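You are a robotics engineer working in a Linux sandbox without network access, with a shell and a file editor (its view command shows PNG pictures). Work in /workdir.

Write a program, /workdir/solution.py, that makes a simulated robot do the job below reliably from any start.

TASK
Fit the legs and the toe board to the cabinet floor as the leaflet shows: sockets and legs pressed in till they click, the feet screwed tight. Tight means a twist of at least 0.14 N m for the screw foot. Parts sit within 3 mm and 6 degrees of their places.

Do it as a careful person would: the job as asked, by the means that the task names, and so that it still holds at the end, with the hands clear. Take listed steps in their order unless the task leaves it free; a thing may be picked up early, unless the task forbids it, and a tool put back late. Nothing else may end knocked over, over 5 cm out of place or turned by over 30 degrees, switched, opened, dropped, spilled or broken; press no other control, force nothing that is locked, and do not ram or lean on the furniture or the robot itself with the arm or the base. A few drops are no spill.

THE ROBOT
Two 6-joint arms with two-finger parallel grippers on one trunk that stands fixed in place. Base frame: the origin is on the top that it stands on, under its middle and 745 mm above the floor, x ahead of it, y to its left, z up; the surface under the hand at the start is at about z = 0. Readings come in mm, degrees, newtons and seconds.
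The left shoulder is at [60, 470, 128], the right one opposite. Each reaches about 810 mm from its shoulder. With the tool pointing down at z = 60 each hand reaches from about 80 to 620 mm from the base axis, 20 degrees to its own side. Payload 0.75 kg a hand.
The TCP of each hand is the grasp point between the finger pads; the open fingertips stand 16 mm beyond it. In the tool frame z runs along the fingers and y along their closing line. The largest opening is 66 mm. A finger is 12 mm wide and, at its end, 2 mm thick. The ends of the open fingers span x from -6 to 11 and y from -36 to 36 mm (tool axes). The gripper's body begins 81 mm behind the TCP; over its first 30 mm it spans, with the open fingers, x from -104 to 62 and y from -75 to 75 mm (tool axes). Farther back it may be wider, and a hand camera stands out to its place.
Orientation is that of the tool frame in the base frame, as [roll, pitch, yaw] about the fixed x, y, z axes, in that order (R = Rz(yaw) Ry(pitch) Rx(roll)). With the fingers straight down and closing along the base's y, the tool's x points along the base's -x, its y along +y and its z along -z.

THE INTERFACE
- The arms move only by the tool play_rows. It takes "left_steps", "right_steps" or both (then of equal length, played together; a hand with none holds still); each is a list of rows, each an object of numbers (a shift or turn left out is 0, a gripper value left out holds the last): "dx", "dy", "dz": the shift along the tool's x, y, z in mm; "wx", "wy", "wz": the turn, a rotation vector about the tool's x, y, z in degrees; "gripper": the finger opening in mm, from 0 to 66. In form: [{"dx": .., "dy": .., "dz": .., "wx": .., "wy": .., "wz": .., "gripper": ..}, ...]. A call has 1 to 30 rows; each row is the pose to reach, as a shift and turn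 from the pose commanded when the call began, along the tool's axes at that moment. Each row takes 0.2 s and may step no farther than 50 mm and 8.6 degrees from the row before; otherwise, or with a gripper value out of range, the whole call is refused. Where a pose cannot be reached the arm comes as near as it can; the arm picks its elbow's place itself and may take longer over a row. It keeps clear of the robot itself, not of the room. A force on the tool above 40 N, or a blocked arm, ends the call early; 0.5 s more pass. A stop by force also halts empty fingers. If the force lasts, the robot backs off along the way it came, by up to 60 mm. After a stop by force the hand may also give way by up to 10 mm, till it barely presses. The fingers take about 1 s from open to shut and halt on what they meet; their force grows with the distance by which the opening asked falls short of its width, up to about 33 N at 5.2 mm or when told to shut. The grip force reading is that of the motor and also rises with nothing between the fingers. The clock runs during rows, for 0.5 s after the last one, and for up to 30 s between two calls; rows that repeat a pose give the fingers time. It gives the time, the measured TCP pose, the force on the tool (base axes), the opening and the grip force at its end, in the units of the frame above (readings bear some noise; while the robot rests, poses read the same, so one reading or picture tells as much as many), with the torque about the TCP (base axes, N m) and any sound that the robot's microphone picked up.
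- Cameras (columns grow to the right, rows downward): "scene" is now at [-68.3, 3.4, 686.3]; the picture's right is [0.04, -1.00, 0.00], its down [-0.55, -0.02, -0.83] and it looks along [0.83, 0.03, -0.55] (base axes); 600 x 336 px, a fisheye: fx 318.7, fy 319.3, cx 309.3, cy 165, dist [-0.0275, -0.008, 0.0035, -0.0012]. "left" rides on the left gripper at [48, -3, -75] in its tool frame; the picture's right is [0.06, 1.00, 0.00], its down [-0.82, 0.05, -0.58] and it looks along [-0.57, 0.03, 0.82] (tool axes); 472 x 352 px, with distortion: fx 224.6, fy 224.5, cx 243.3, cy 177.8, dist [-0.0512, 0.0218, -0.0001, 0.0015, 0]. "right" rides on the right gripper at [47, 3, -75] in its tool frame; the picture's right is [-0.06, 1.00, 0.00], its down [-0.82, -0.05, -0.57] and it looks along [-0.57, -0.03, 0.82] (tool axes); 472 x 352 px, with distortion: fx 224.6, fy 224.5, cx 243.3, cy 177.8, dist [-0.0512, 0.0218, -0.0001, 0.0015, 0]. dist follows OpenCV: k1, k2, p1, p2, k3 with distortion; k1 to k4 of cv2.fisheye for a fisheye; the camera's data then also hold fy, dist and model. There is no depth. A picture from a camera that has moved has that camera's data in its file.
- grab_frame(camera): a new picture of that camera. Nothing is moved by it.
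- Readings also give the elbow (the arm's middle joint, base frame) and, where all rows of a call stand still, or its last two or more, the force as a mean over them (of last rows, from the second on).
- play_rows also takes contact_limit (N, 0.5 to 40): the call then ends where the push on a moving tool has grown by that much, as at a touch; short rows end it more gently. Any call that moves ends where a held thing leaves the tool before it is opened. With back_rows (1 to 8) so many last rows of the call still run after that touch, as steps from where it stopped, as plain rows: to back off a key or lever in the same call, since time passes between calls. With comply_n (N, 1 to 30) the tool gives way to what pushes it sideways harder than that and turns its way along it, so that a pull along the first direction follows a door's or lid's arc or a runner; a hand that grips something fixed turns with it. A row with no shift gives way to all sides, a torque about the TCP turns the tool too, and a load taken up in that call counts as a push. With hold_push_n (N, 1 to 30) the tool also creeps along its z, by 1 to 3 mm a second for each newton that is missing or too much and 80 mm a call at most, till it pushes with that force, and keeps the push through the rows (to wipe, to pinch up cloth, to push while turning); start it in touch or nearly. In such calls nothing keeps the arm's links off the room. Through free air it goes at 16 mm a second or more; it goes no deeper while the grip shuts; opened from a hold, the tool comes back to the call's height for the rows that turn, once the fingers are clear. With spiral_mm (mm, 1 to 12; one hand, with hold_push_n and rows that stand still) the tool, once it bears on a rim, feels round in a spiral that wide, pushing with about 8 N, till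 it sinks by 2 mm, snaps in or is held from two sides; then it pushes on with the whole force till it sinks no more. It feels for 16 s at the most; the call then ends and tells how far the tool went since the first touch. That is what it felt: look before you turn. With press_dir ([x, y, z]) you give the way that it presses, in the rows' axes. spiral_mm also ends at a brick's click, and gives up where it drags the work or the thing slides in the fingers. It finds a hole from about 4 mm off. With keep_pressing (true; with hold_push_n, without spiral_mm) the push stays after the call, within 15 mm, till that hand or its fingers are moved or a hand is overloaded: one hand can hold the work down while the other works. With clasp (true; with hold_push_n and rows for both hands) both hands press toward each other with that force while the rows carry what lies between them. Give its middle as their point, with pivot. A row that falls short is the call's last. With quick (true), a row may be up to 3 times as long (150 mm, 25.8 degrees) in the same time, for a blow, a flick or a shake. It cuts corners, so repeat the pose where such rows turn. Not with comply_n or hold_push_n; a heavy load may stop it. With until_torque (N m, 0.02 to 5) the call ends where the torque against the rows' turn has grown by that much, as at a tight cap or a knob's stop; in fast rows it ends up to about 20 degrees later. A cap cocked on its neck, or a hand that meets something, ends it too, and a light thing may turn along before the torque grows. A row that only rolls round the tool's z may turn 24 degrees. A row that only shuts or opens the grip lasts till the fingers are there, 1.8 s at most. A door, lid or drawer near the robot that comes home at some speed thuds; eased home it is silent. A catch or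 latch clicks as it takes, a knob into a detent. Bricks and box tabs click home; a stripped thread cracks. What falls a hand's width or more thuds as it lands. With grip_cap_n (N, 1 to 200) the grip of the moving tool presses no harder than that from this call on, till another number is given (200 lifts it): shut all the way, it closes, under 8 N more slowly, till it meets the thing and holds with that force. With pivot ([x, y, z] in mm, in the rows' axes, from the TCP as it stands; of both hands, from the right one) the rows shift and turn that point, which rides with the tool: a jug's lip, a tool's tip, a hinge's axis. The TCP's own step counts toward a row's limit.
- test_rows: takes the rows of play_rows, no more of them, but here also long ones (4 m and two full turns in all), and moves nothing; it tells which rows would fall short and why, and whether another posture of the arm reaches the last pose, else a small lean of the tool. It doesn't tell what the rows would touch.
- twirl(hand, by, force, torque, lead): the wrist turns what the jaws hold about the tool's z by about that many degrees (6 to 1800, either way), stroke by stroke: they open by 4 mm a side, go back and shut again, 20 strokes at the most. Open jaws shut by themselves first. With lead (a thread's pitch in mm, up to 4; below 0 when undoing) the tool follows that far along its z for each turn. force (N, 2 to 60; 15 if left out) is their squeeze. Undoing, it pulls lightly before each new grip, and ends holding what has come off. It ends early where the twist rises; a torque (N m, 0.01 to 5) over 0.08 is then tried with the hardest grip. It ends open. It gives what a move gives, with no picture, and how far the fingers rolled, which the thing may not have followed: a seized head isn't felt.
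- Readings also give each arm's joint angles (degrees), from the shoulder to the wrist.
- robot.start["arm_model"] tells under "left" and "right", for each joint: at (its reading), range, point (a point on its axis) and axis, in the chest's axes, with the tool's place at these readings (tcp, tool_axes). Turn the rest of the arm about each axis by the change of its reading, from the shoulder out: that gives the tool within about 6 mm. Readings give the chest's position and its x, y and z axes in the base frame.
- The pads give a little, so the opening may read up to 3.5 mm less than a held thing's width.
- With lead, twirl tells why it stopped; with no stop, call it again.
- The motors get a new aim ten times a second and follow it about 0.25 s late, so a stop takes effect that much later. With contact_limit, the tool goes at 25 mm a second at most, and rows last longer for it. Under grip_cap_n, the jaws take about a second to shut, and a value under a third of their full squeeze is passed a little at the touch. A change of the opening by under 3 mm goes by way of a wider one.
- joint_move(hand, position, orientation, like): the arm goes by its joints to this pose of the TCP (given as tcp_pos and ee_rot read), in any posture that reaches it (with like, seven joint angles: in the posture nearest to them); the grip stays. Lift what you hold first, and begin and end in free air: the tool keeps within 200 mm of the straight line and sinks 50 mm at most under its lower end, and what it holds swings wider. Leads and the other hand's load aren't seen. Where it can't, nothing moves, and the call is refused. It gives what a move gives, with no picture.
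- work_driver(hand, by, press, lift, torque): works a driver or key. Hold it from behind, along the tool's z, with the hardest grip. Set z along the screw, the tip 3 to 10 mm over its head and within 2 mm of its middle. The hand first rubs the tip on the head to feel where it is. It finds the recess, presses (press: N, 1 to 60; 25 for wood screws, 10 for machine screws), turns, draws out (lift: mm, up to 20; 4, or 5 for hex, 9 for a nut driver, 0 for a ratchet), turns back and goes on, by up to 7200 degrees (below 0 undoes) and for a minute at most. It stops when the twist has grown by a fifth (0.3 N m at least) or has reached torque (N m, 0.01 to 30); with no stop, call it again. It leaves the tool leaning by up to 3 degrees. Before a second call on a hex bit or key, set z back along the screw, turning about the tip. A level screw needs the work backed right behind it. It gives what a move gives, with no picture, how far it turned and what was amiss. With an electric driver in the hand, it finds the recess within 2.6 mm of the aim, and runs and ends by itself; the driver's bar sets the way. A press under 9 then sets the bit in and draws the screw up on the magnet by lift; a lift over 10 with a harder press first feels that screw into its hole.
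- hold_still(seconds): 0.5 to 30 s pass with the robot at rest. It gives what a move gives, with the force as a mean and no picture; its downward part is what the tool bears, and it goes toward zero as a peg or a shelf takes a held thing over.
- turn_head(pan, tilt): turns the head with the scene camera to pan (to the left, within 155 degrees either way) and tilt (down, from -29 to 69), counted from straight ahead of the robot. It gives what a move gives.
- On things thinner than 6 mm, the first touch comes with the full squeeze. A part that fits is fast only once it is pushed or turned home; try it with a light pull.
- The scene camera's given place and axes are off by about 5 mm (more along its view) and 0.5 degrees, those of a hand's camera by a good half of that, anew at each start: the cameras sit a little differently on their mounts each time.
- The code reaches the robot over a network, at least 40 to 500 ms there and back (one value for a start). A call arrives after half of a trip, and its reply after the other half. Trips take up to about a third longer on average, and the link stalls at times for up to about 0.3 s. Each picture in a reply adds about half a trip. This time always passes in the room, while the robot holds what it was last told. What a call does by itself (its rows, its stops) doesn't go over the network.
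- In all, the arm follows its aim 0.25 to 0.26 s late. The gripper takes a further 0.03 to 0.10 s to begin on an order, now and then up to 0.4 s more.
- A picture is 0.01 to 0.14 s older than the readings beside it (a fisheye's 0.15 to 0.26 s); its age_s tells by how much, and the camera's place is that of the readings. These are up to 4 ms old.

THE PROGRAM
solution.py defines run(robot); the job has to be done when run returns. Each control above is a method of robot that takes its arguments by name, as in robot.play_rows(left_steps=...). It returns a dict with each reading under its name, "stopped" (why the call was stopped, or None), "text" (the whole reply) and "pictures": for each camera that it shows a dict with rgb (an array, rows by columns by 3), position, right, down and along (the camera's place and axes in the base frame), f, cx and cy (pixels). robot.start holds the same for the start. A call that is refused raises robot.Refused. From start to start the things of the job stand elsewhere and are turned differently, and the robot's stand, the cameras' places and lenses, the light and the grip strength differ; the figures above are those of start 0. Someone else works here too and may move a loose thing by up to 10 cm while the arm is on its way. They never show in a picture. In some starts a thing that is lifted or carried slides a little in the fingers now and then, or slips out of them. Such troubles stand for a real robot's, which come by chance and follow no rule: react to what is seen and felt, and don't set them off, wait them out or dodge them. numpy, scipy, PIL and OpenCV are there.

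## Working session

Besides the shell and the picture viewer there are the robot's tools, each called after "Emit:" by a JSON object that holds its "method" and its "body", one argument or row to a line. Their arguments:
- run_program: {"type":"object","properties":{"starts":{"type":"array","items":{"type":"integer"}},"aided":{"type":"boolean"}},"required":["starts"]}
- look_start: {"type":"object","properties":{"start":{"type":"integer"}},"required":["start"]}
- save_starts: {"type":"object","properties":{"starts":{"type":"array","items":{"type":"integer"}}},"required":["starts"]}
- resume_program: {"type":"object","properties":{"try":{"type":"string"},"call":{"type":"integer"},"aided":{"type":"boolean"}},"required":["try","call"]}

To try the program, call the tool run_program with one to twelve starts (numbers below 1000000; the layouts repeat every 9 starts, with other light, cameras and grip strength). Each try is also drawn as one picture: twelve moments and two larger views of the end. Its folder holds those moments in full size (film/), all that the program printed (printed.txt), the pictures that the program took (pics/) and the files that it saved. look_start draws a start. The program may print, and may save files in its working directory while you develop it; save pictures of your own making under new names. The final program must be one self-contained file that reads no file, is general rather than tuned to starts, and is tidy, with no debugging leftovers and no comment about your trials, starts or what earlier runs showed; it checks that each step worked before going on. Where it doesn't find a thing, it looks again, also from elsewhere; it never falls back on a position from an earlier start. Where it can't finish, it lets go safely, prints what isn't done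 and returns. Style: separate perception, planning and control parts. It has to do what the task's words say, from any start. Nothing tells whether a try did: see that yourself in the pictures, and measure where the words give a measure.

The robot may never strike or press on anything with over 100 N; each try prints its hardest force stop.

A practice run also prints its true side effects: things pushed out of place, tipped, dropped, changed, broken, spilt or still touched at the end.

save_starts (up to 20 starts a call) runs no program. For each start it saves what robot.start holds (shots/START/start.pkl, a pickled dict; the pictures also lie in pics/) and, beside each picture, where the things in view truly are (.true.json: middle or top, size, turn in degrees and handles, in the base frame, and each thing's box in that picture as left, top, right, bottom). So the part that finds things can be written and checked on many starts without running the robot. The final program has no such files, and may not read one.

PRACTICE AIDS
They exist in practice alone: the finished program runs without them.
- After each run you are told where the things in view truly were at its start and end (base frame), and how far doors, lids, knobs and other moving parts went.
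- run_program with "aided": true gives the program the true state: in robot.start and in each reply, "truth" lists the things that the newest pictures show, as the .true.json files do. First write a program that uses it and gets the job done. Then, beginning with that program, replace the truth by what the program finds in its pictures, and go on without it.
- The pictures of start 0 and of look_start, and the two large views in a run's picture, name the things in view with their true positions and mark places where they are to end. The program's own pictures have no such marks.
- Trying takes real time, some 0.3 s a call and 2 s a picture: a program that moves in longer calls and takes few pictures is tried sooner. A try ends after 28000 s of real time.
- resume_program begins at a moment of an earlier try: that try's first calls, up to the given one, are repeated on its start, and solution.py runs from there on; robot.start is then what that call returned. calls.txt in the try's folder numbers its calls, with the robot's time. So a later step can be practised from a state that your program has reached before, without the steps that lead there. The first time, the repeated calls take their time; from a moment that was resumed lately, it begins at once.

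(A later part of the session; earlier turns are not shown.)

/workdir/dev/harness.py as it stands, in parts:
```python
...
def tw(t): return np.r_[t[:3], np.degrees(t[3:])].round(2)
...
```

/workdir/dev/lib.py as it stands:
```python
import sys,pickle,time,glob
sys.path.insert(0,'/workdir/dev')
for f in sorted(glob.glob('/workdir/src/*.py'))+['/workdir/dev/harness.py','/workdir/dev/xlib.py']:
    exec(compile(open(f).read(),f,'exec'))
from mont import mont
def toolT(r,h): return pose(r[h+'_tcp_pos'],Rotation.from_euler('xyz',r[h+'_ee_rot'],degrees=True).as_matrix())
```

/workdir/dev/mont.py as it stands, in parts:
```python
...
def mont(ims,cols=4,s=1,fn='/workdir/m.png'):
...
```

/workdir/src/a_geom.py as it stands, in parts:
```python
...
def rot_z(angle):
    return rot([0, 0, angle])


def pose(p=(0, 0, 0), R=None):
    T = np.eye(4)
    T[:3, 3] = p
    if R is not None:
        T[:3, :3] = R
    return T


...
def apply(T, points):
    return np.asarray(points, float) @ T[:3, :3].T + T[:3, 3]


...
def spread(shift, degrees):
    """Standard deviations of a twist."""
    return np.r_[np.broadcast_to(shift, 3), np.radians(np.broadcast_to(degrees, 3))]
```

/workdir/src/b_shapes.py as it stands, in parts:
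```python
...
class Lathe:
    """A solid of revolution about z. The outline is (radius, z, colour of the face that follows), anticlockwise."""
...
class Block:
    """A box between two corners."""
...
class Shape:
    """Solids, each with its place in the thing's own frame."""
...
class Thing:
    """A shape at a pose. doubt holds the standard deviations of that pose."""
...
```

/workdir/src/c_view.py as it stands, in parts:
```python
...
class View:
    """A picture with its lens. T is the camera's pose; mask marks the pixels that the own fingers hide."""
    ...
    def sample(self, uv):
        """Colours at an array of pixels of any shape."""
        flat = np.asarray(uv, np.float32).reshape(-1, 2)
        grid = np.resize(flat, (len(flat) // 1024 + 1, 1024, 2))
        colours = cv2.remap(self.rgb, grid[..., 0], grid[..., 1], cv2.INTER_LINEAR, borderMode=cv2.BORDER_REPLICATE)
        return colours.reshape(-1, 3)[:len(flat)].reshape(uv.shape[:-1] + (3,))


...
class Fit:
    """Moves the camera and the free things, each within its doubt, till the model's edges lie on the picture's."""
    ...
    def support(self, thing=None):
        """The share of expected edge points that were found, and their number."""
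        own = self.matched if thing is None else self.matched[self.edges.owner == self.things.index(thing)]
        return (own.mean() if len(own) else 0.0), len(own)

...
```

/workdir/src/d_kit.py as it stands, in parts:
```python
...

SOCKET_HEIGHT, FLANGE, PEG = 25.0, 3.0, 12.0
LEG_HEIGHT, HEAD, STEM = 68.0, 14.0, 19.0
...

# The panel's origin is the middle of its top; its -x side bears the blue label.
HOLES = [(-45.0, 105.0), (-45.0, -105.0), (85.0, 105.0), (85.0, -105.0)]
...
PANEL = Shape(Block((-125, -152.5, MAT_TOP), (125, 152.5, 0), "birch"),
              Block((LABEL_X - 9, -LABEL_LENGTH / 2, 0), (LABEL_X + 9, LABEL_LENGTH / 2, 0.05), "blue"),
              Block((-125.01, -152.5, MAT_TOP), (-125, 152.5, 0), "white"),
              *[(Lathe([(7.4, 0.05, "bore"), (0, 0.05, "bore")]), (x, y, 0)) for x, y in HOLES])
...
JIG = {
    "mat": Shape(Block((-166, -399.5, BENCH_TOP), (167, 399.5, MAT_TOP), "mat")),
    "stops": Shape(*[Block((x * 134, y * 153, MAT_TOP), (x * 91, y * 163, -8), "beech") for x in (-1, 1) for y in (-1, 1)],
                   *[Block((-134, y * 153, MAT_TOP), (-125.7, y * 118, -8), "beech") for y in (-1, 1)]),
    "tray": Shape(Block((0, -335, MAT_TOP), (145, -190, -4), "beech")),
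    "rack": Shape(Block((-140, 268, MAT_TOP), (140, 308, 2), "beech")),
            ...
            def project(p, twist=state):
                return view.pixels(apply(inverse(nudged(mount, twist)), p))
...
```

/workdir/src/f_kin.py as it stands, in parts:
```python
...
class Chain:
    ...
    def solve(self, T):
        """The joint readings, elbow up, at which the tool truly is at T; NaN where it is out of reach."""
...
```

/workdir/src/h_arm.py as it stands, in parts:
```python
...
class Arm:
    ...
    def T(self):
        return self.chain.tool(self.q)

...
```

```bash
cd /workdir && cat dev/x4.py dev/x5.py dev/x6.py dev/mont.py; cat start0/pics/000_scene.json | head -c 1500; ls start0 start0/pics; ls runs | tail -30
```

```text
NR, FR, NL, FL = (np.array([x, y, 30.]) for x, y in ((475, -35), (605, -35), (475, 175), (605, 175)))
def carry(robot, a, W, th, H, seat, h, daz=0):
    travel(a, over(a, H, seat + [0, 0, h], daz), z=190 if th.kind != 'socket' else 130)
    return held_look(robot, a, W, th, H)
def socket_to(robot, a, W, s, hole, tilt, mode='press', doubt=None):
    H = pick(robot, a, W, s, 5.5, tilt, doubt=doubt); H = carry(robot, a, W, s, H, hole, 22)
    for i in range(3):
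        if enter(robot, a, H, hole, 12, -12)[2] < 11.3: break
    if mode == 'press': press(robot, a, H, hole)
    if mode == 'hold':
        for F in (12, 22, 30):
            a.send([a.aim] * 8, hold_push_n=F, press_dir=(a.read_pose[:3, :3].T @ -UP).tolist()); a.in_step = False; a.aim = a.q.copy()
            print('    hold', F, (a.T @ H)[:3, 3] - hole, a.force, sound(a))
            if any('heard' in l for l in sound(a)): break
        held_look(robot, a, W, s, H); a.grip(66); a.resync(); print('resynced', (a.T @ H)[:3, 3] - hole)
    else: held_look(robot, a, W, s, H)
    release(robot, a, W, s)
def leg_to(robot, a, W, l, hole, tilt, offs=((0, 0),), z=46):
    H = pick(robot, a, W, l, z, tilt, opening=54); seat = hole + [0, 0, 3]; H = carry(robot, a, W, l, H, seat, 32)
    for off in offs[:-1]: enter(robot, a, H, seat, 22, 0, off)
    for i in range(4):
        if enter(robot, a, H, seat, 22, 0)[2] < 20.5: break
    H = held_look(robot, a, W, l, H)
    press(robot, a, H, seat, (3, 8, 14, 20, 26, 31, 35)); held_look(robot, a, W, l, H)
    release(robot, a, W, l, 54, 50)
def park(a): travel(a, lean(a, [400, 300 if a.hand == 'left' else -280, 220], 10), z=200)
def foot_to(robot, a, W, f, hole, tilt, offs=((0, 0),), daz=0):
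    H = pick(robot, a, W, f, 2.5, tilt, opening=62, daz=20, lift=35); seat = hole + [0, 0, 71]; H = carry(robot, a, W, f, H, seat, 30, daz)
    for off in offs[:-1]: enter(robot, a, H, seat, 19, -19, off, daz)
    for i in range(3):
        if enter(robot, a, H, seat, 19, -19, daz=daz)[2] < 18: break
    bear(a, over(a, H, seat + [0, 0, 8], daz), 3); print('  foot down', (a.T @ H)[:3, 3] - seat, a.force)
    return held_look(robot, a, W, f, H)
def main(robot):
    which = {2.1: 0, 9.2: 1, 20.1: 2, 1.0: 3, 3.7: 4, -0.9: 6}[robot.start['head pan, tilt'][0]]
    print(_os.getcwd(), which)
    W = known_world(); robot.turn_head(pan=6, tilt=55)
    A = {h: Arm(robot, h) for h in ('right', 'left')}; R, L = A['right'], A['left']
    S = [near(W, 'socket', np.array(p)) for p in ((550, -150), (550, -235), (635, -150), (635, -235))]
    leg = [t for t in W if t.kind == 'leg']; foot = [t for t in W if t.kind == 'foot']
    if which == 6:
        def leaf():
            robot.grab_frame(camera='scene'); return [(t['centre'], t['yaw'], t['tilt']) for t in robot.truth if 'leaflet' in t['name']]
        print(leaf()); L.resync(); L.glide(shifted(L.T, [0, 0, 60]))
        for az in (-18, -26, -34, -50):
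            sh = 15
            q = np.radians([-az, sh, 45, 0, 60, 0]); n = 8; L.follow([L.q + (np.r_[L.q[0], q[1:]] - L.q) * (i + 1) / n for i in range(n)]); L.follow([L.q + (q - L.q) * (i + 1) / n for i in range(n)])
            before = leaf()
            for sh in range(27, 58, 3):
                q = np.radians([-az, sh, 70 - sh, 0, 25, 0]); L.follow([L.q + (q - L.q) * (i + 1) / 4 for i in range(4)])
                now = leaf(); print(az, sh, np.degrees(L.q - q)[:3], L.T[:3, 3], L.force, now)
                if now != before or abs(np.degrees(L.q - q)[1]) > 1: break
        return
    calibrate(robot, R, W)
    if which == 4:
        R.grip(0)
        for t in (58, 68, 78):
            p = [520, -20, 100]; travel(R, lean(R, p, t), z=120); R.look(W)
            for z in range(84, 20, -8):
                g = lean(R, [520, -20, z], t); R.glide(g, 4, free=False); print('tilt', t, z, R.T[:3, 3], tw(gap(R.T, g))[3:], R.force)
                if R.T[2, 3] > z + 9: break
        travel(R, lean(R, [470, -60, 150], 30), z=150)
        socket_to(robot, R, W, S[0], NR, 30, 'hold')
        return
    if which == 1:
        socket_to(robot, R, W, S[0], NR, 30, 'loose'); park(R); calibrate(robot, L, W)
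        socket_to(robot, L, W, S[0], NL, 45, doubt=spread(2, 3))
        leg_to(robot, L, W, leg[0], NL, 10); checkpoint(robot, (A, W))
        H = foot_to(robot, L, W, foot[0], NL, 0, ((0, 0),)); checkpoint(robot, (A, W, H)); unload(L)
        for i in range(14):
            L.take(robot.twirl(hand='left', by=180, force=10, torque=0.14 if i < 10 else 0.14 * (i - 8), lead=3)); L.aim = L.q.copy()
            print('twirl', i, L.T[:3, 3], L.opening, L.reply['left_moment'], sound(L)); seen(robot, L, W, foot[0])
        return
    if which == 0:
        socket_to(robot, R, W, S[0], NR, 30); park(R); calibrate(robot, L, W)
        leg_to(robot, L, W, leg[0], NR, 42); checkpoint(robot, (A, W))
        H = foot_to(robot, L, W, foot[0], NR, 42, daz=25); checkpoint(robot, (A, W, H)); f = foot[0]
        p = (L.T @ H)[:3, 3].copy(); p[:2] = NR[:2]
        for i in range(24):
            path = [L.q]
            for az in np.linspace(25, -25, 8)[1:]: path.append(L.chain.solve(over(L, H, p - 2 * UP, az), path[-1]))
            L.follow(path[1:], free=False); print('stroke', i, (L.T @ H)[:3, 3], L.opening, L.reply['left_moment'], L.force, sound(L))
            if i % 2: held_look(robot, L, W, f, H)
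            p[2] = (L.T @ H)[2, 3]; L.grip(60); path = [L.q]
            for az in np.linspace(-25, 25, 8)[1:]: path.append(L.chain.solve(over(L, H, p, az), path[-1]))
            L.follow(path[1:], free=False); L.grip(0, grip_cap_n=10)
        return
    if which == 2:
        socket_to(robot, R, W, S[2], FR, 47); socket_to(robot, R, W, S[0], NR, 25); park(R); calibrate(robot, L, W)
        leg_to(robot, L, W, leg[0], FR, 56, ((1.5, 1.5), (-2, 2), (0, 0)), z=48)
        return
    if which == 3:
        socket_to(robot, R, W, S[0], NR, 40); park(R); calibrate(robot, L, W)
        leg_to(robot, L, W, leg[0], NR, 40, ((2, 0), (0, 3), (0, 0))); park(L)
        c = near(W, 'clip', np.array([455, -150])); H = pick(robot, R, W, c, 2, 35, daz=-15, opening=60, lift=20)
        seat = NR + [0, 0, 25]; g = pose(seat) @ inverse(H); travel(R, shifted(g, [0, 0, 56])); H = held_look(robot, R, W, c, H); g = pose(seat) @ inverse(H)
        checkpoint(robot, (A, W, H))
        for off in ((2, 0), (0, 1.2)): enter(robot, R, H, seat, 46, 0, off, goal=g)
        for i in range(5):
            if enter(robot, R, H, seat, 46, 0, goal=g)[2] < 44: break
        for h in (30, 20, 10, 0):
            bear(R, shifted(g, [0, 0, h]), 2); print('   clip', h, (R.T @ H)[:3, 3] - seat, R.force, sound(R))
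        held_look(robot, R, W, c, H); release(robot, R, W, c, 60, 60)


def ft(robot, a, f):
    robot.grab_frame(camera=a.hand); return tr(robot, f)
def main(robot):
    which = int(_os.getcwd().rsplit('start', 1)[1].split('_')[0]); print(_os.getcwd(), which)
    A, W, H = restore(robot, {0: '/workdir/runs/010_start0/state_97.pkl', 1: '/workdir/runs/010_start1/state_119.pkl'}[which])
    L = A['left']; f = [t for t in W if t.kind == 'foot'][0]
    hole = np.array([475, -35 if which == 0 else 175, 30.])
    if which == 1:
        release(robot, L, W, f, 62, 25)
        z = f.p[2]; axis = f.p.copy()
        def at(z): return lean(L, [axis[0], axis[1], z + 2.5 + 16], 0)
        L.glide(at(z), 8); settle(L, at(z), 0.8, 1.5, 4)
        sgn = np.sign(L.chain.links(L.q)[2][5] @ -UP); print('sign', sgn, np.degrees(L.q), np.degrees(L.chain.limits[5]))
        def roll(d, step=22, rest=1, **k):
            n = int(math.ceil(abs(d) / step)); b = L.aim.copy(); e = np.zeros(6); e[5] = sgn * math.radians(d)
            return L.send([b + e * (i + 1) / n for i in range(n)] + [b + e] * rest, **k)
        caps = [3, 3, 3, 3, 3, 3, 3, 5, 5, 8, 8, 12, 20, 200, 200]; total = 0
        for c in caps:
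            roll(-100 - sgn * math.degrees(L.aim[5]))
            t = ft(robot, L, f); z = t[1][1] - 14
            e = apply(at(z), [0, 0, 0]) - L.T[:3, 3]; settle(L, shifted(L.T, e), 1.0, 1.2, 3)
            L.grip(0, grip_cap_n=c); print('cap', c, L.opening, L.squeeze, L.T[:3, 3], t)
            fine = z < 103.5
            for i in range(10 if fine else 3):
                roll(20 if fine else 70); total += 20 if fine else 70
                print('   ', total, np.degrees(L.q[5] - L.aim[5]).round(2), L.reply['left_moment'], L.force, L.opening, sound(L), ft(robot, L, f) if (not fine and i == 2) or (fine and i % 3 == 0) else '')
            L.grip(62)
        return
    # cranking with the shut fingertips
    p = (L.T @ H)[:3, 3].copy(); p[:2] = hole[:2]
    L.follow([L.chain.solve(over(L, H, p, az), L.q) for az in np.linspace(25, -10, 6)[1:]], free=False)
    release(robot, L, W, f, 62, 30); L.grip(0, grip_cap_n=200)
    for F, r, n in ((2, 14, 16), (3, 16, 12), (3, 16, 10), (5, 16, 12), (3, 17, 12), (3, 17, 12), (5, 17, 12), (8, 17, 12)):
        top = f.p + [0, 0, 14]
        def at(a, h): return grasp_pose(L, top + [r * math.cos(a), r * math.sin(a), h], 42)
        L.glide(at(0, 4), 10); bear(L, at(0, 0), F); print('touch', apply(L.T, [8.4, 0, 16]) - top, L.force)
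        aims = [L.aim]; q = L.q
        for a in np.linspace(0, -2 * math.pi, n + 1)[1:]:
            q2 = L.chain.solve(at(a, 0), q); aims.append(q2 - L.lag(q2, (q2 > q).astype(int)) + L.yielding(q2, -F * UP)); q = q2
        L.send(L.paced(aims) + aims[-1:]); print('crank', F, r, n, apply(L.T, [8.4, 0, 16]) - top, L.force, sound(L))
        L.glide(shifted(L.T, [0, 0, 22]), 10); seen(robot, L, W, f)
    checkpoint(robot, (A, W, H))


def main(robot):
    for pan, tilt in ((6, 55), (14, 48)):
        robot.turn_head(pan=pan, tilt=tilt); robot.hold_still(seconds=0.5); robot.grab_frame(camera='scene')
    print(robot.start['left_tcp_pos'], robot.start['right_tcp_pos'], robot.start['left_joint angles'], robot.start['right_joint angles'])
import pickle,cv2,numpy as np,sys
def mont(ims,cols=4,s=1,fn='/workdir/m.png'):
    out=[]
    for t,im in ims:
        im=cv2.resize(np.ascontiguousarray(im),None,fx=s,fy=s,interpolation=cv2.INTER_CUBIC) if s!=1 else np.ascontiguousarray(im).copy()
        cv2.putText(im,str(t),(4,16),0,0.55,(255,0,255),2); out.append(im)
    H=max(i.shape[0] for i in out);W=max(i.shape[1] for i in out)
    out=[np.pad(i,((0,H-i.shape[0]),(0,W-i.shape[1]),(0,0))) for i in out]
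    while len(out)%cols: out.append(np.zeros_like(out[0]))
    cv2.imwrite(fn,np.vstack([np.hstack(out[i:i+cols]) for i in range(0,len(out),cols)])[:,:,::-1])
{"position": [-68.3, 3.4, 686.3], "right": [0.0357, -0.9994, 0.0], "down": [-0.5514, -0.0197, -0.834], "along": [0.8335, 0.0298, -0.5517], "f": 318.7, "cx": 309.3, "cy": 165.0, "fy": 319.3, "dist": [-0.0275, -0.008, 0.0035, -0.0012], "model": "fisheye", "age_s": 0.183}start0:
pics

start0/pics:
000_left.json
000_left.png
000_right.json
000_right.png
000_scene.json
000_scene.png
003_start0
004_start0
005_start0
005_start3
006_start0
006_start5
006_start7
007_start0
008_start0
009_start0
010_start0
010_start1
010_start2
010_start3
010_start4
010_start6
011_start0
012_start1
013_start0
013_start1
013_start15
013_start16
013_start17
013_start2
013_start23
013_start3
013_start4
013_start5
013_start7
013_start8
```

View /workdir/start0/pics/000_scene.png

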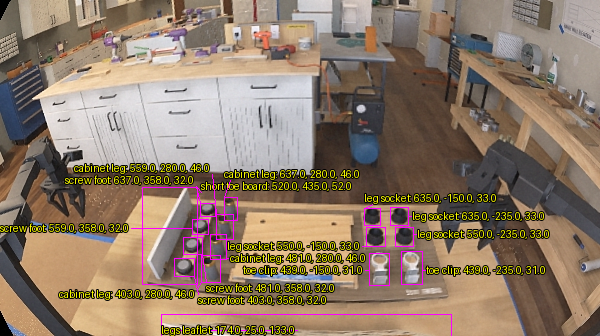

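```bash
cd /workdir/dev && cat > t20.py <<'E'
exec(open('lib.py').read())
ims=[]
for r in ['013_start0','013_start1','013_start2','013_start3','013_start4','013_start5','013_start7','013_start8','013_start15','013_start16','013_start17','013_start23']:
    log=pickle.load(open(f'../runs/{r}/log.pkl','rb'))
    for n,name,k,rep in log:
        if n==3: ims.append((r,rep['pictures']['scene']['rgb']))
print([(n,name,list(rep.get('pictures',{}))) for n,name,k,rep in log])
print(log[2][3]['truth'][:3], log[2][3].keys())
mont(ims,3,1)
E
python3 t20.py
```

```text
[(1, 'turn_head', []), (2, 'hold_still', []), (3, 'grab_frame', ['scene']), (4, 'turn_head', []), (5, 'hold_still', []), (6, 'grab_frame', ['scene'])]
[{'name': 'toe clip', 'centre': [439.0, -150.0, 31.0], 'size': [43.0, 75.0, 38.0], 'yaw': 90.0, 'tilt': 0, 'foot_top_z': [12.0, 50.0]}, {'name': 'toe clip', 'centre': [439.0, -235.0, 31.0], 'size': [43.0, 75.0, 38.0], 'yaw': 90.0, 'tilt': 0, 'foot_top_z': [12.0, 50.0]}, {'name': 'short toe board', 'centre': [520.0, 435.0, 52.0], 'size': [305.0, 12.0, 80.0], 'yaw': 180.0, 'tilt': 0, 'foot_top_z': [12.0, 92.0]}] dict_keys(['stopped', 'text', 'taken', 'truth', 'pictures'])
```

View /workdir/m.png

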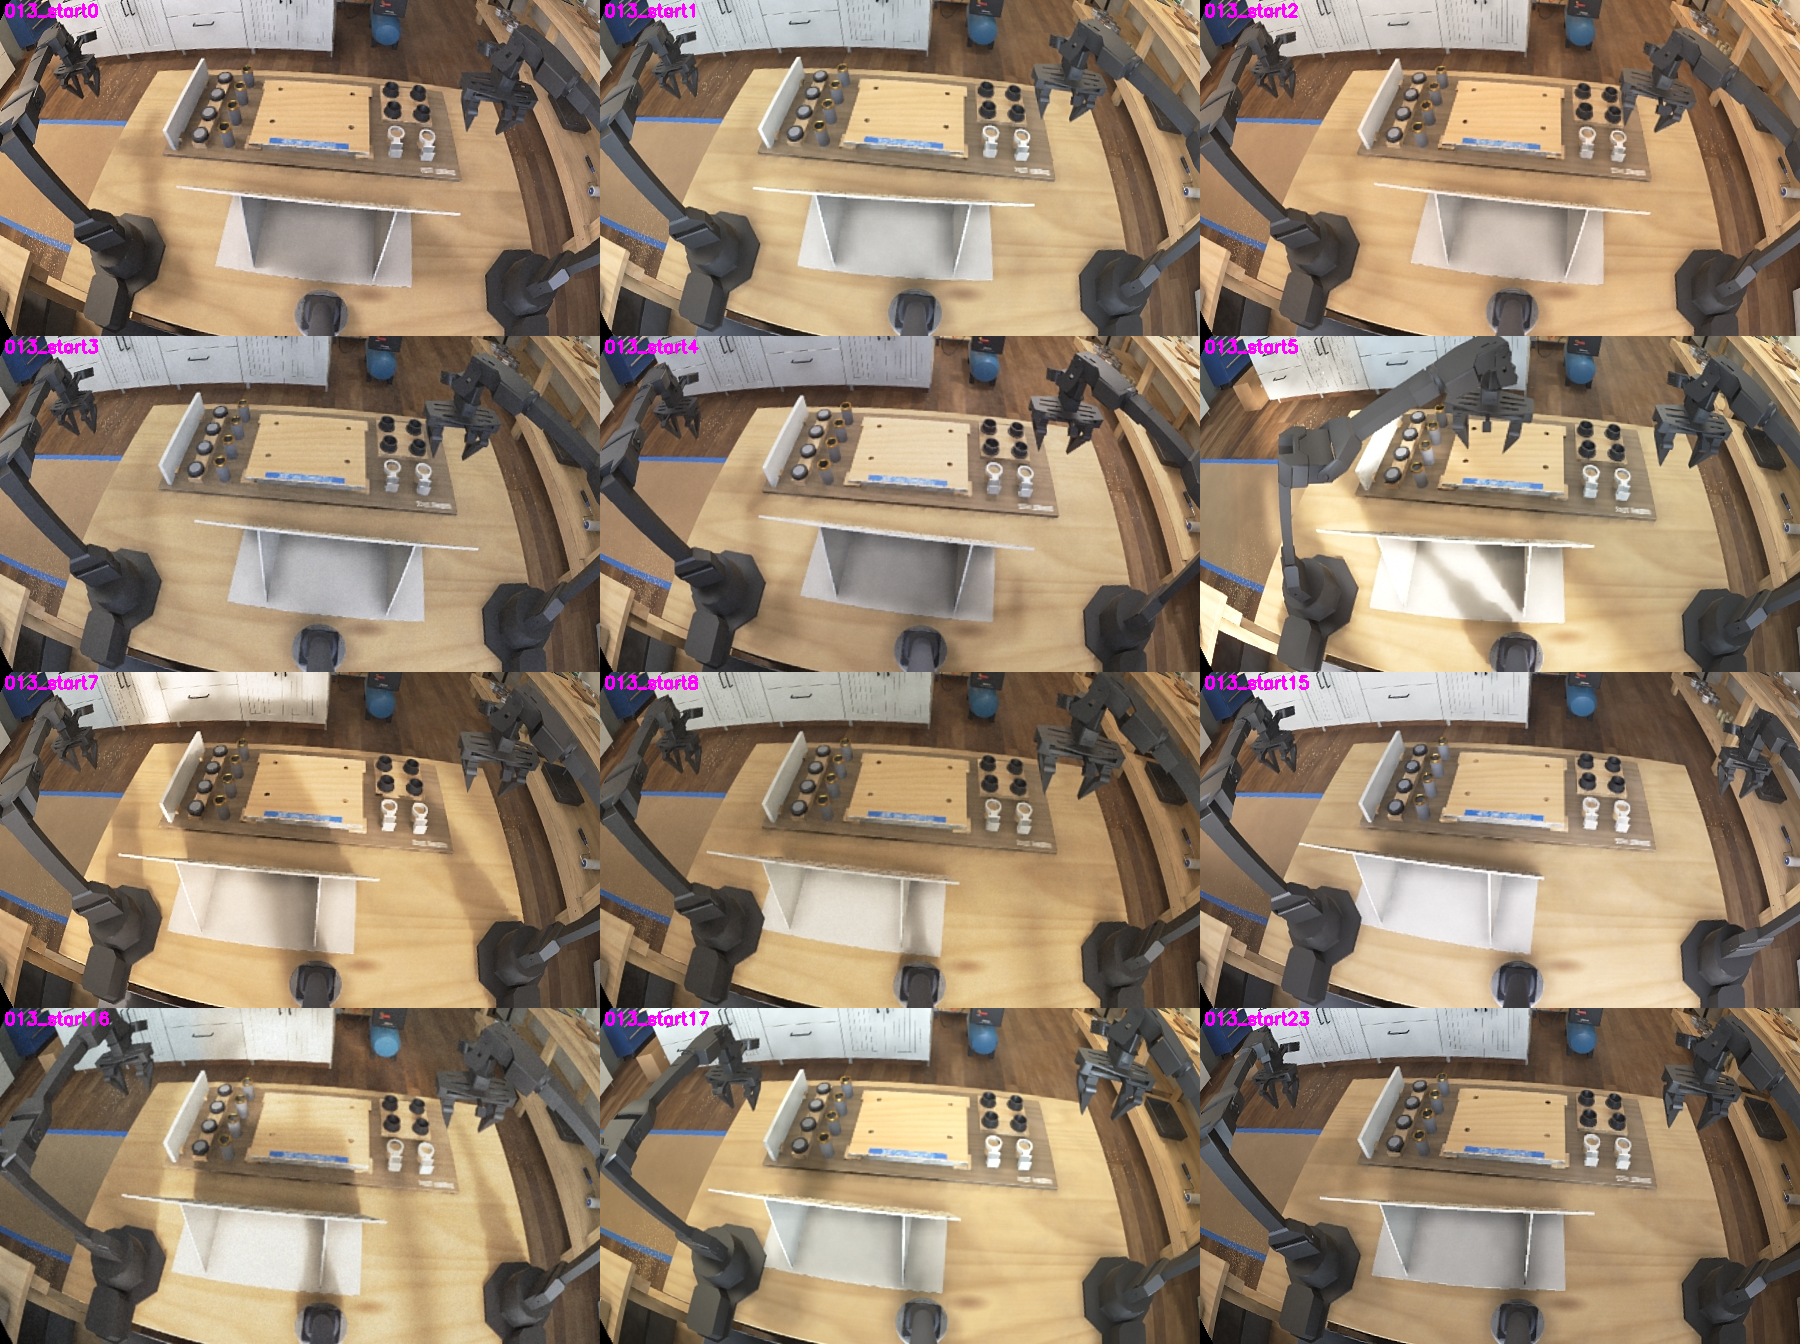

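```bash
cd /workdir && python3 - <<'E'
import re
s=open('src/d_kit.py').read()
a=s.index('SOCKET_HEIGHT, FLANGE'); b=s.index('# The panel\'s origin')
new='''SOCKET_HEIGHT, SOCKET_FLOOR, PEG = 26.0, 4.0, 11.0
LEG_HEIGHT, HEAD, STEM = 68.0, 14.2, 19.0
RING, CHANNEL_X, CHANNEL_FLOOR, CHANNEL_DROP = 12.0, -44.0, -23.0, 26.0
BOARD_LENGTH, BOARD_HEIGHT, PANEL_THICKNESS = 305.0, 80.0, 18.0

# The origin of a part lies on its axis, in the face that it rests on once it is fitted.
SHAPES = {
    "socket": Shape(Lathe([(0, -PEG, "black"), (6.8, -PEG, "black"), (6.8, 0, "black"), (25.9, 0, "black"),
                           (25.9, 3.3, "black"), (21, 4, "black"), (21, SOCKET_HEIGHT, "black"),
                           (17.2, SOCKET_HEIGHT, "cavity"), (17.2, SOCKET_FLOOR, "cavity"), (0, SOCKET_FLOOR, "cavity")])),
    "leg": Shape(Lathe([(0, 0, "steel"), (16, 0, "steel"), (16, 60.2, "brass"), (16.1, 60.2, "brass"),
                        (16.1, LEG_HEIGHT, "brass"), (12.3, LEG_HEIGHT, "brass"), (12.3, 63, "cavity"),
                        (12.3, 30, "cavity"), (0, 30, "cavity")])),
    "foot": Shape(Lathe([(0, -STEM, "black"), (10.5, -STEM, "black"), (10.5, 0, "black"), (23.6, 0, "black"),
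                         (23.6, 11.5, "black"), (22.2, 13.8, "black"), (16, HEAD, "pad"), (0, HEAD, "pad")])),
    "clip": Shape(Lathe([(16.7, 0, "white"), (21.5, 0, "white"), (21.5, RING, "white"), (16.7, RING, "white"),
                         (16.7, 0, "white")]),
                  Block((-34, -8, 0), (-19, 8, RING), "white"),
                  Block((-37.2, -15, -CHANNEL_DROP), (-34, 15, RING), "white"),
                  Block((-53.5, -15, -CHANNEL_DROP), (-50.6, 15, RING), "white"),
                  Block((-50.6, -15, -CHANNEL_DROP), (-37.2, 15, CHANNEL_FLOOR), "white")),
    "board": Shape(Block((-6, -BOARD_LENGTH / 2, 0), (6, BOARD_LENGTH / 2, BOARD_HEIGHT), "white")),
}

'''
s=s[:a]+new+s[b:]
s=s.replace('(145, -190, -4)','(145, -190, -5)')
open('src/d_kit.py','w').write(s)
E
cd dev && cat > t21.py <<'E'
exec(open('lib.py').read())
RUNS=['013_start0','013_start1','013_start2','013_start3','013_start4','013_start5','013_start7','013_start8','013_start15','013_start16','013_start17','013_start23']
def jig(P): return [Thing('panel',PANEL,P)]+[Thing(k,s,P) for k,s in JIG.items()]
ims=[]
for r in RUNS:
    log=pickle.load(open(f'../runs/{r}/log.pkl','rb'))
    rep=log[2][3]; v=View(rep['pictures']['scene']); T0=v.T.copy()
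    W=jig(pose((520,70,30)))
    f=Fit(v,W,np.diag(spread(7,0.7)**2)).solve(2000)
    e=[t for t in rep['truth'] if 'leaflet' in t['name']][0]
    print(r,tw(f.state),np.round(f.support(),2),e['centre'],e['yaw'],e['size'])
    # rectified base plate and top edge
    E=pose(e['centre'][:2]+[0],rot_z(math.radians(e['yaw']-90 if e['yaw']>0 else e['yaw']+90)))
    if r in RUNS[0:9:2]:
      for z in (2,264):
        g=np.stack(np.meshgrid(np.arange(150,-150,-1.),np.arange(240,-240,-1.),[z],indexing='ij'),-1)[:,:,0]
        im=np.clip(v.sample(v.project(apply(E,g))),0,255).astype(np.uint8)
        im[::50,::4]=(255,0,0); im[::4,40::50]=(255,0,0)
        ims.append((f'{r} {z}',im))
mont(ims,4,1)
E
python3 t21.py
```

```text
013_start0 [ 1.57 -0.44 -5.37  0.49  0.25  0.41] [  0.72 702.  ] [174.0, 25.0, 133.0] 90.0 [420.0, 193.0, 265.0]
013_start1 [ 1.21 -2.34 -4.25 -0.41  0.2   0.17] [  0.75 702.  ] [176.0, 58.0, 133.0] 93.0 [420.0, 193.0, 265.0]
013_start2 [-4.41 -4.77  3.52 -0.62  0.07 -0.02] [  0.73 691.  ] [177.0, 20.0, 133.0] 89.0 [420.0, 193.0, 265.0]
013_start3 [ 1.08  0.21 -7.24 -0.09  0.33 -0.07] [  0.73 702.  ] [176.0, -11.0, 133.0] 89.0 [420.0, 193.0, 265.0]
013_start4 [-0.82  1.31 -1.74  0.29  0.12  0.07] [  0.69 700.  ] [179.0, 61.0, 133.0] 88.0 [420.0, 193.0, 265.0]
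013_start5 [10.19 -1.28 -9.11 -0.14 -0.37 -0.38] [  0.7 717. ] [170.0, 123.0, 133.0] 93.0 [420.0, 193.0, 265.0]Traceback (most recent call last):
  File "/workdir/dev/t21.py", line 10, in <module>
    e=[t for t in rep['truth'] if 'leaflet' in t['name']][0]
      ~~~~~~~~~~~~~~~~~~~~~~~~~~~~~~~~~~~~~~~~~~~~~~~~~~~^^^
IndexError: list index out of range
```

View /workdir/m.png

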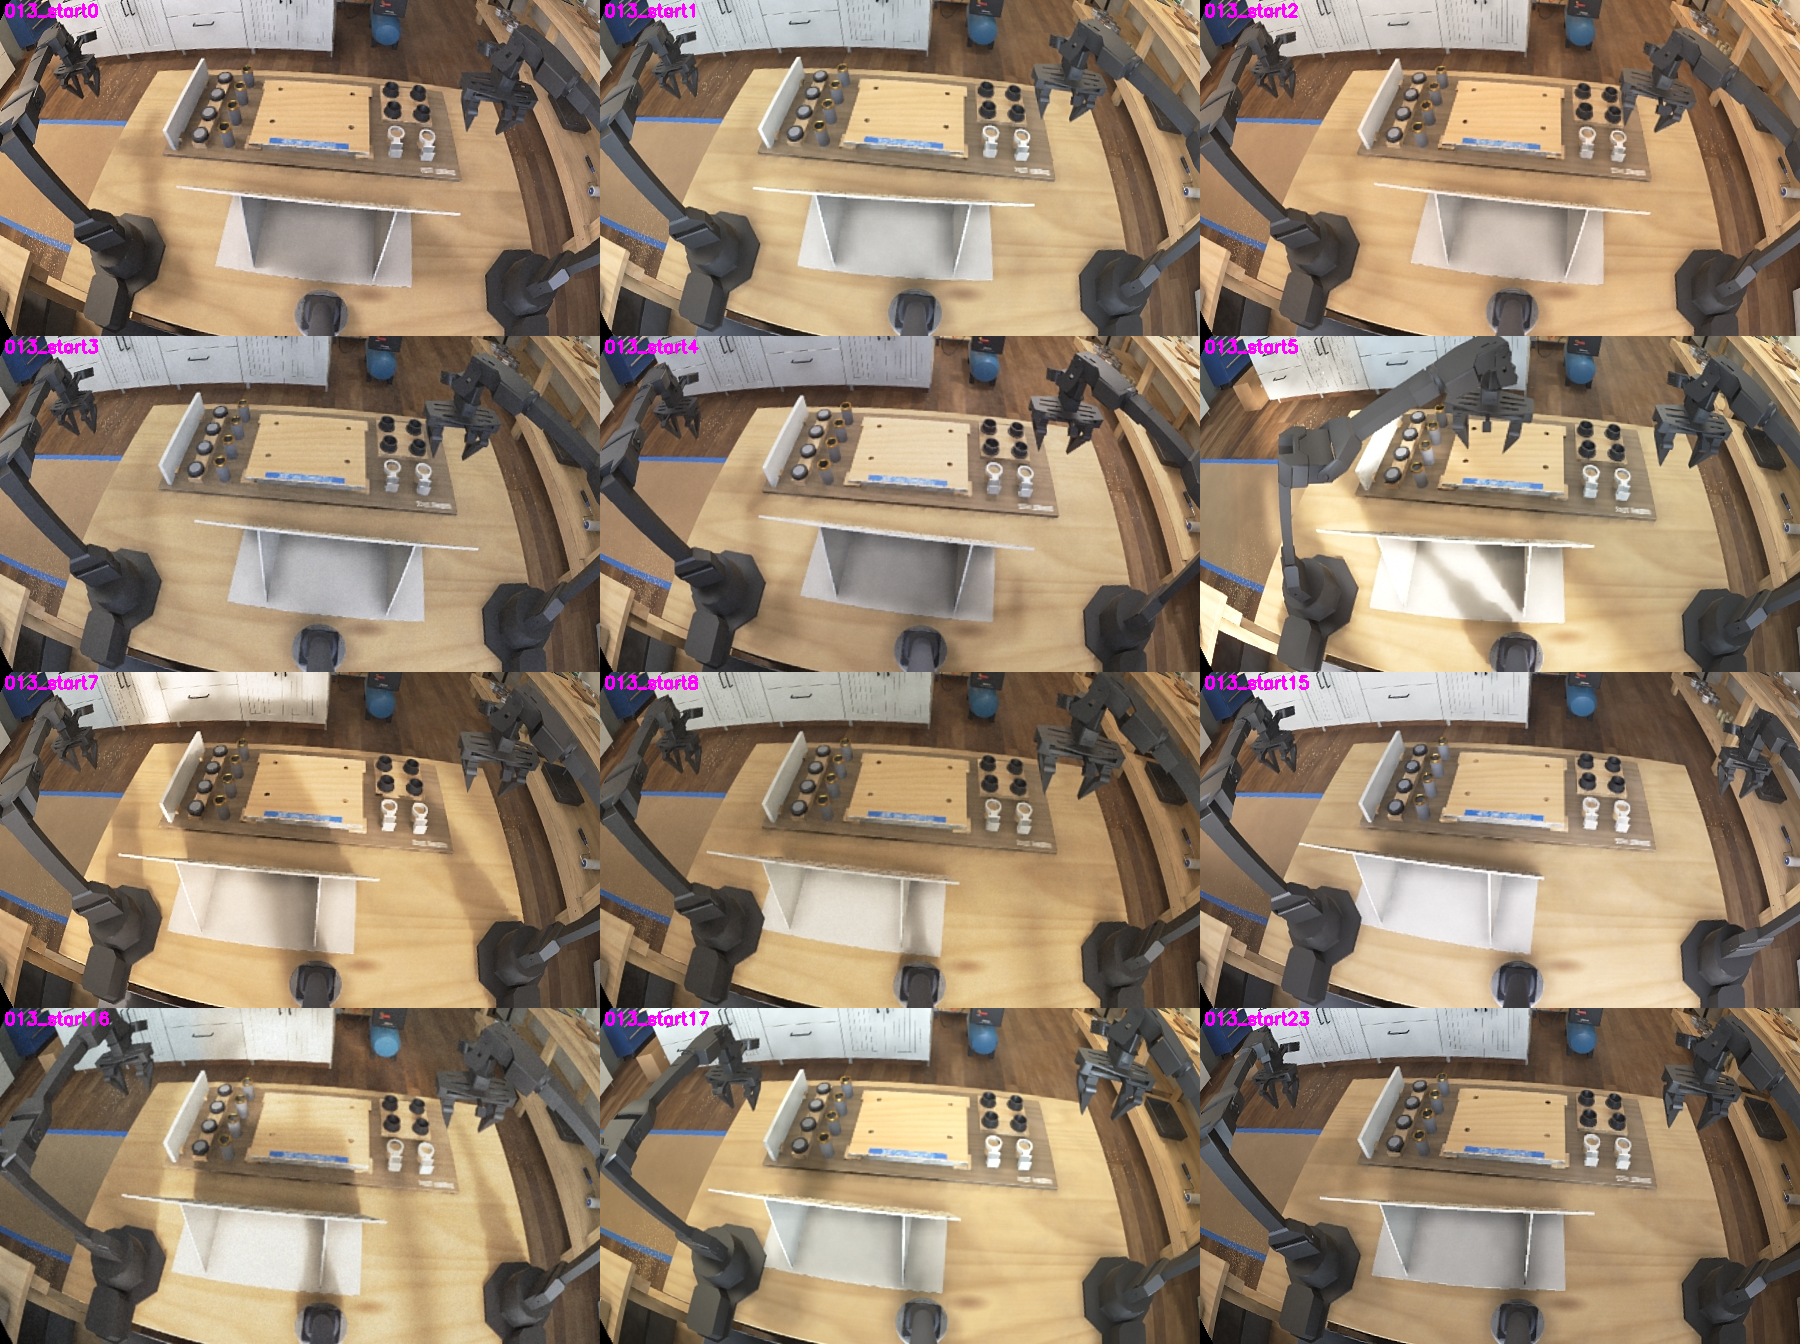

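```bash
cd /workdir/dev && sed -i "s/    e=\[t for t in rep\['truth'\] if 'leaflet' in t\['name'\]\]\[0\]/    e=[t for t in rep['truth'] if 'leaflet' in t['name']]\n    if not e: continue\n    e=e[0]/; s/RUNS\[0:9:2\]/[RUNS[i] for i in (0,1,3,7)]/" t21.py && python3 t21.py | tail -5
```

```text
013_start2 [-4.41 -4.77  3.52 -0.62  0.07 -0.02] [  0.73 691.  ] [177.0, 20.0, 133.0] 89.0 [420.0, 193.0, 265.0]
013_start3 [ 1.08  0.21 -7.24 -0.09  0.33 -0.07] [  0.73 702.  ] [176.0, -11.0, 133.0] 89.0 [420.0, 193.0, 265.0]
013_start4 [-0.82  1.31 -1.74  0.29  0.12  0.07] [  0.69 700.  ] [179.0, 61.0, 133.0] 88.0 [420.0, 193.0, 265.0]
013_start5 [10.19 -1.28 -9.11 -0.14 -0.37 -0.38] [  0.7 717. ] [170.0, 123.0, 133.0] 93.0 [420.0, 193.0, 265.0]
013_start17 [-1.8   2.35  3.32  0.3  -0.09 -0.05] [  0.74 698.  ] [171.0, 172.0, 133.0] 90.0 [420.0, 193.0, 265.0]
```

View /workdir/m.png

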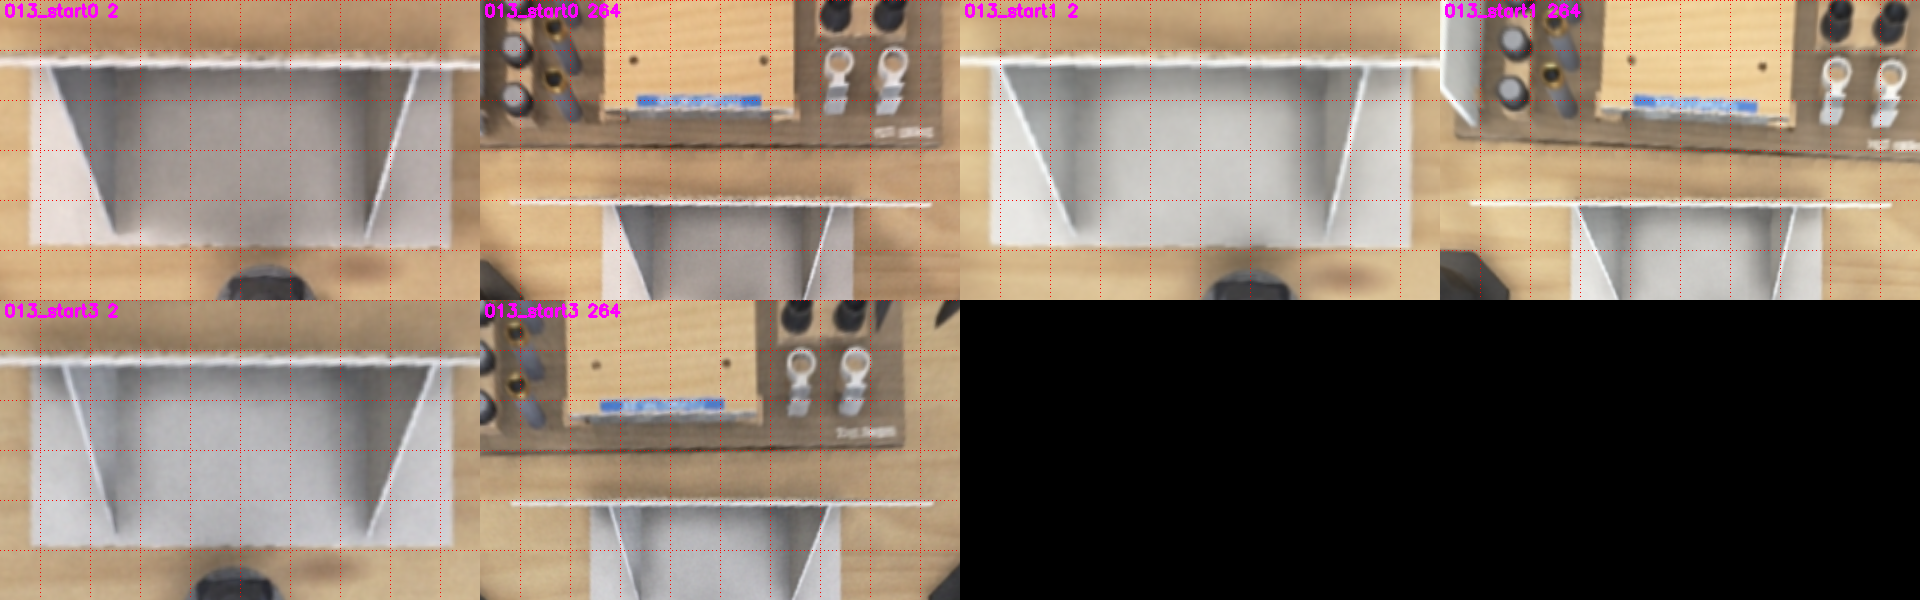

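```bash
cd /workdir; grep -E "tilt" runs/010_start4/printed.txt | grep -v held | cut -c1-110 | head -24; echo; grep -vE "servo|mount" runs/010_start2/printed.txt | cut -c1-170 | head -80; python3 -c "
import pickle
s=pickle.load(open('shots/0/start.pkl','rb'))
print(s['arm_model']['left']['range'],s['arm_model']['right']['range'])"
```

```text
tilt 58 84 [520.77 -20.22  86.52] [ 0.23 -0.48  0.05] [1.1 1.2 3.3]
    g = lean(R, [520, -20, z], t); R.glide(g, 4, free=False); print('tilt', t, z, R.T[:3, 3], tw(gap(R.T, g))[

/workdir/runs/010_start2 2
   [16] pre socket [ 635.3  -150.11   26.32] lean [ 0. -0.] [  0.47 107.  ] ([635.0, -150.0, 33.0], [14.0, 51.0], 90.0, 0)
settle (1, array([-0.2 ,  0.12, -0.05]))
grip 40.8 32.6 [-0.31  0.22 -1.47  0.38 -0.25 -0.26]
   [20] held [-0.03 -0.15 -1.92  0.1  -0.61 -0.18] sup [  0.8 119. ] [  0.67 257.  ] at [ 633.04 -150.08   26.36] lean [-0.54 -0.25] ([635.0, -149.0, 33.0], [14.0, 51.0],
lifted 40.8 [ 0.8  0.  -6. ] []
   [22] held [ 0.08  0.13 -0.21 -0.06  0.04  0.12] sup [  0.77 122.  ] [  0.66 320.  ] at [ 632.99 -149.37   56.09] lean [-0.33 -0.24] ([635.0, -149.0, 62.0], [44.0, 81.0
   [26] held [-0.01  0.02  0.05 -0.17  0.01  0.19] sup [  0.74 123.  ] [  0.81 261.  ] at [605.07 -34.2   54.58] lean [-0.17 -0.2 ] ([606.0, -34.0, 61.0], [42.0, 79.0], 1
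  enter (0, 0) settle 1 [-0.28  0.08 -0.09] -> [ 0.97  0.01 11.64] [-5.3 -4.7  8.2] []
  enter (0, 0) settle 1 [ 0.64 -0.17 -1.12] -> [ 2.12  0.83 11.72] [2.6 1.7 8. ] []
  enter (0, 0) settle 0 [ 0.38  0.75 -0.97] -> [-0.09 -0.    8.62] [-6.7 -5.8  8.7] []
    press 6 [0.21 0.19 5.69] [-7.5 -6.6 13.3] 40.8 []
    press 12 [0.44 0.34 4.82] [-7.  -6.6 15.5] 40.8 []
    press 18 [ 0.53 -0.07  1.99] [-2.6 -2.9 20.9] 40.8 ['heard: snap']
    press 24 [-0.18 -0.75  0.54] [-3.1 -2.5 26.1] 40.8 []
   [39] held [ 0.01 -0.53 -0.99  0.33  0.29 -0.27] sup [  0.81 118.  ] [  0.77 197.  ] at [604.65 -36.31  31.28] lean [-0.21  0.42] ([606.0, -34.0, 38.0], [19.0, 56.0], 1
  released [-0.08  0.48  0.71  0.15 -0.12 -0.08] []
   [43] after socket [605.36 -34.66  31.18] lean [-1.49 -0.89] [  0.63 116.  ] ([606.0, -34.0, 38.0], [19.0, 56.0], 100.0, 0)
   [47] pre socket [ 550.1  -150.25   26.16] lean [-0. -0.] [  0.8 108. ] ([550.0, -150.0, 33.0], [14.0, 51.0], 90.0, 0)
settle (3, array([1.67, 1.74, 3.78]))
grip 49.6 32.9 [-1.89 -2.01 -4.02 -0.17  0.53 -0.24]
   [53] held [-1.18 -0.25 -0.46  0.13 -2.8   0.  ] sup [  0.63 123.  ] [  0.67 323.  ] at [ 551.18 -149.66   26.99] lean [-2.27 -1.31] ([551.0, -150.0, 33.0], [14.0, 52.0
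lifted 49.6 [ 1.1  1.2 -5.6] []
   [55] held [-0.04 -0.1   0.31  0.23 -0.06 -0.07] sup [  0.65 120.  ] [  0.67 347.  ] at [ 551.07 -149.65   56.08] lean [-2.31 -1.16] ([551.0, -150.0, 62.0], [44.0, 81.0
   [59] held [-0.01  0.03 -0.02 -0.1   0.08 -0.06] sup [  0.71 123.  ] [  0.8 455. ] at [475.09 -32.43  55.17] lean [-0.17 -0.37] ([476.0, -32.0, 61.0], [42.0, 81.0], 101
  enter (0, 0) settle 1 [-0.46 -0.35  0.05] -> [ 0.87 -0.19  8.69] [0.5 0.1 7.7] []
    press 6 [ 0.86 -0.36  5.4 ] [-0.4  0.8 17.2] 49.6 []
    press 12 [ 0.23 -1.18  0.85] [-1.7 -2.  16.7] 49.6 ['heard: snap']
    press 18 [ 0.45 -1.2   0.17] [-2.9 -4.2 22.5] 49.6 []
   [66] held [-0.26  0.01 -1.   -0.36 -2.09  0.15] sup [  0.69 123.  ] [  0.85 317.  ] at [475.05 -35.2   31.31] lean [-1.36 -1.82] ([476.0, -35.0, 37.0], [19.0, 56.0], 1
  released [ 0.62  0.57  0.44  0.17 -0.26  0.05] []
   [70] after socket [474.77 -35.23  31.84] lean [-1.58 -1.86] [  0.75 109.  ] ([475.0, -35.0, 38.0], [19.0, 56.0], 100.0, 0)
   [88] pre leg [402.16 280.84  11.89] lean [-0.  0.] [ 0.52 32.  ] ([403.0, 280.0, 46.0], [12.0, 80.0], 90.0, 0)
settle (3, array([-1.29,  0.59,  1.17]))
grip 31.6 33.3 [ 2.14 -0.68 -1.01 -0.    1.1  -0.78]
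   [94] held [-0.21  0.09  0.64  0.08 -0.89 -0.22] sup [ 0.89 63.  ] [  0.78 621.  ] at [402.96 280.35  11.29] lean [-0.45  0.42] ([403.0, 280.0, 46.0], [12.0, 80.0], 90.
lifted 31.6 [ 1.4  2.3 -4.3] []
   [96] held [ 0.68 -0.31 -0.96 -0.1   0.36  0.  ] sup [ 0.82 59.  ] [  0.8 702. ] at [402.83 278.74  71.57] lean [-0.11  0.08] ([404.0, 278.0, 107.0], [73.0, 141.0], 90.
Traceback (most recent call last):
  File "solution.py", line 844, in run
    main(rec)
    ~~~~^^^^^
  File "solution.py", line 1058, in main
    leg_to(robot, L, W, leg[0], FR, 56, ((1.5, 1.5), (-2, 2), (0, 0)), z=48)
    ~~~~~~^^^^^^^^^^^^^^^^^^^^^^^^^^^^^^^^^^^^^^^^^^^^^^^^^^^^^^^^^^^^^^^^^^
  File "solution.py", line 987, in leg_to
    H = pick(robot, a, W, l, z, tilt, opening=54); seat = hole + [0, 0, 3]; H = carry(robot, a, W, l, H, seat, 32)
                                                                                ~~~~~^^^^^^^^^^^^^^^^^^^^^^^^^^^^^
  File "solution.py", line 971, in carry
    travel(a, over(a, H, seat + [0, 0, h], daz), z=190 if th.kind != 'socket' else 130)
    ~~~~~~^^^^^^^^^^^^^^^^^^^^^^^^^^^^^^^^^^^^^^^^^^^^^^^^^^^^^^^^^^^^^^^^^^^^^^^^^^^^^
  File "solution.py", line 923, in travel
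    swing_to(a, B, rest=0, **k); a.glide(goal, 20, rest=2, **k)
                                 ~~~~~~~^^^^^^^^^^^^^^^^^^^^^^^
  File "solution.py", line 751, in glide
    return self.follow(self.straight(goal, stride), **options)
           ~~~~~~~~~~~^^^^^^^^^^^^^^^^^^^^^^^^^^^^^^^^^^^^^^^^
  File "solution.py", line 725, in follow
    done = self.send(self.paced(aims) + aims[-1:] * rest, grip)
  File "solution.py", line 709, in send
    self.take(self.robot.play_rows(**{self.hand + "_steps": rows}, **options))
              ~~~~~~~~~~~~~~~~~~~~^^^^^^^^^^^^^^^^^^^^^^^^^^^^^^^^^^^^^^^^^^^
  File "solution.py", line 803, in call
    r = f(**k)
Refused: row 1 steps farther than a row can; nothing moved

[[-175.0, 175.0], [-104.0, 70.0], [0.0, 0.0], [2.0, 178.0], [-175.0, 175.0], [-105.0, 126.0], [-175.0, 175.0]] [[-175.0, 175.0], [-104.0, 70.0], [0.0, 0.0], [2.0, 178.0], [-175.0, 175.0], [-105.0, 126.0], [-175.0, 175.0]]
```

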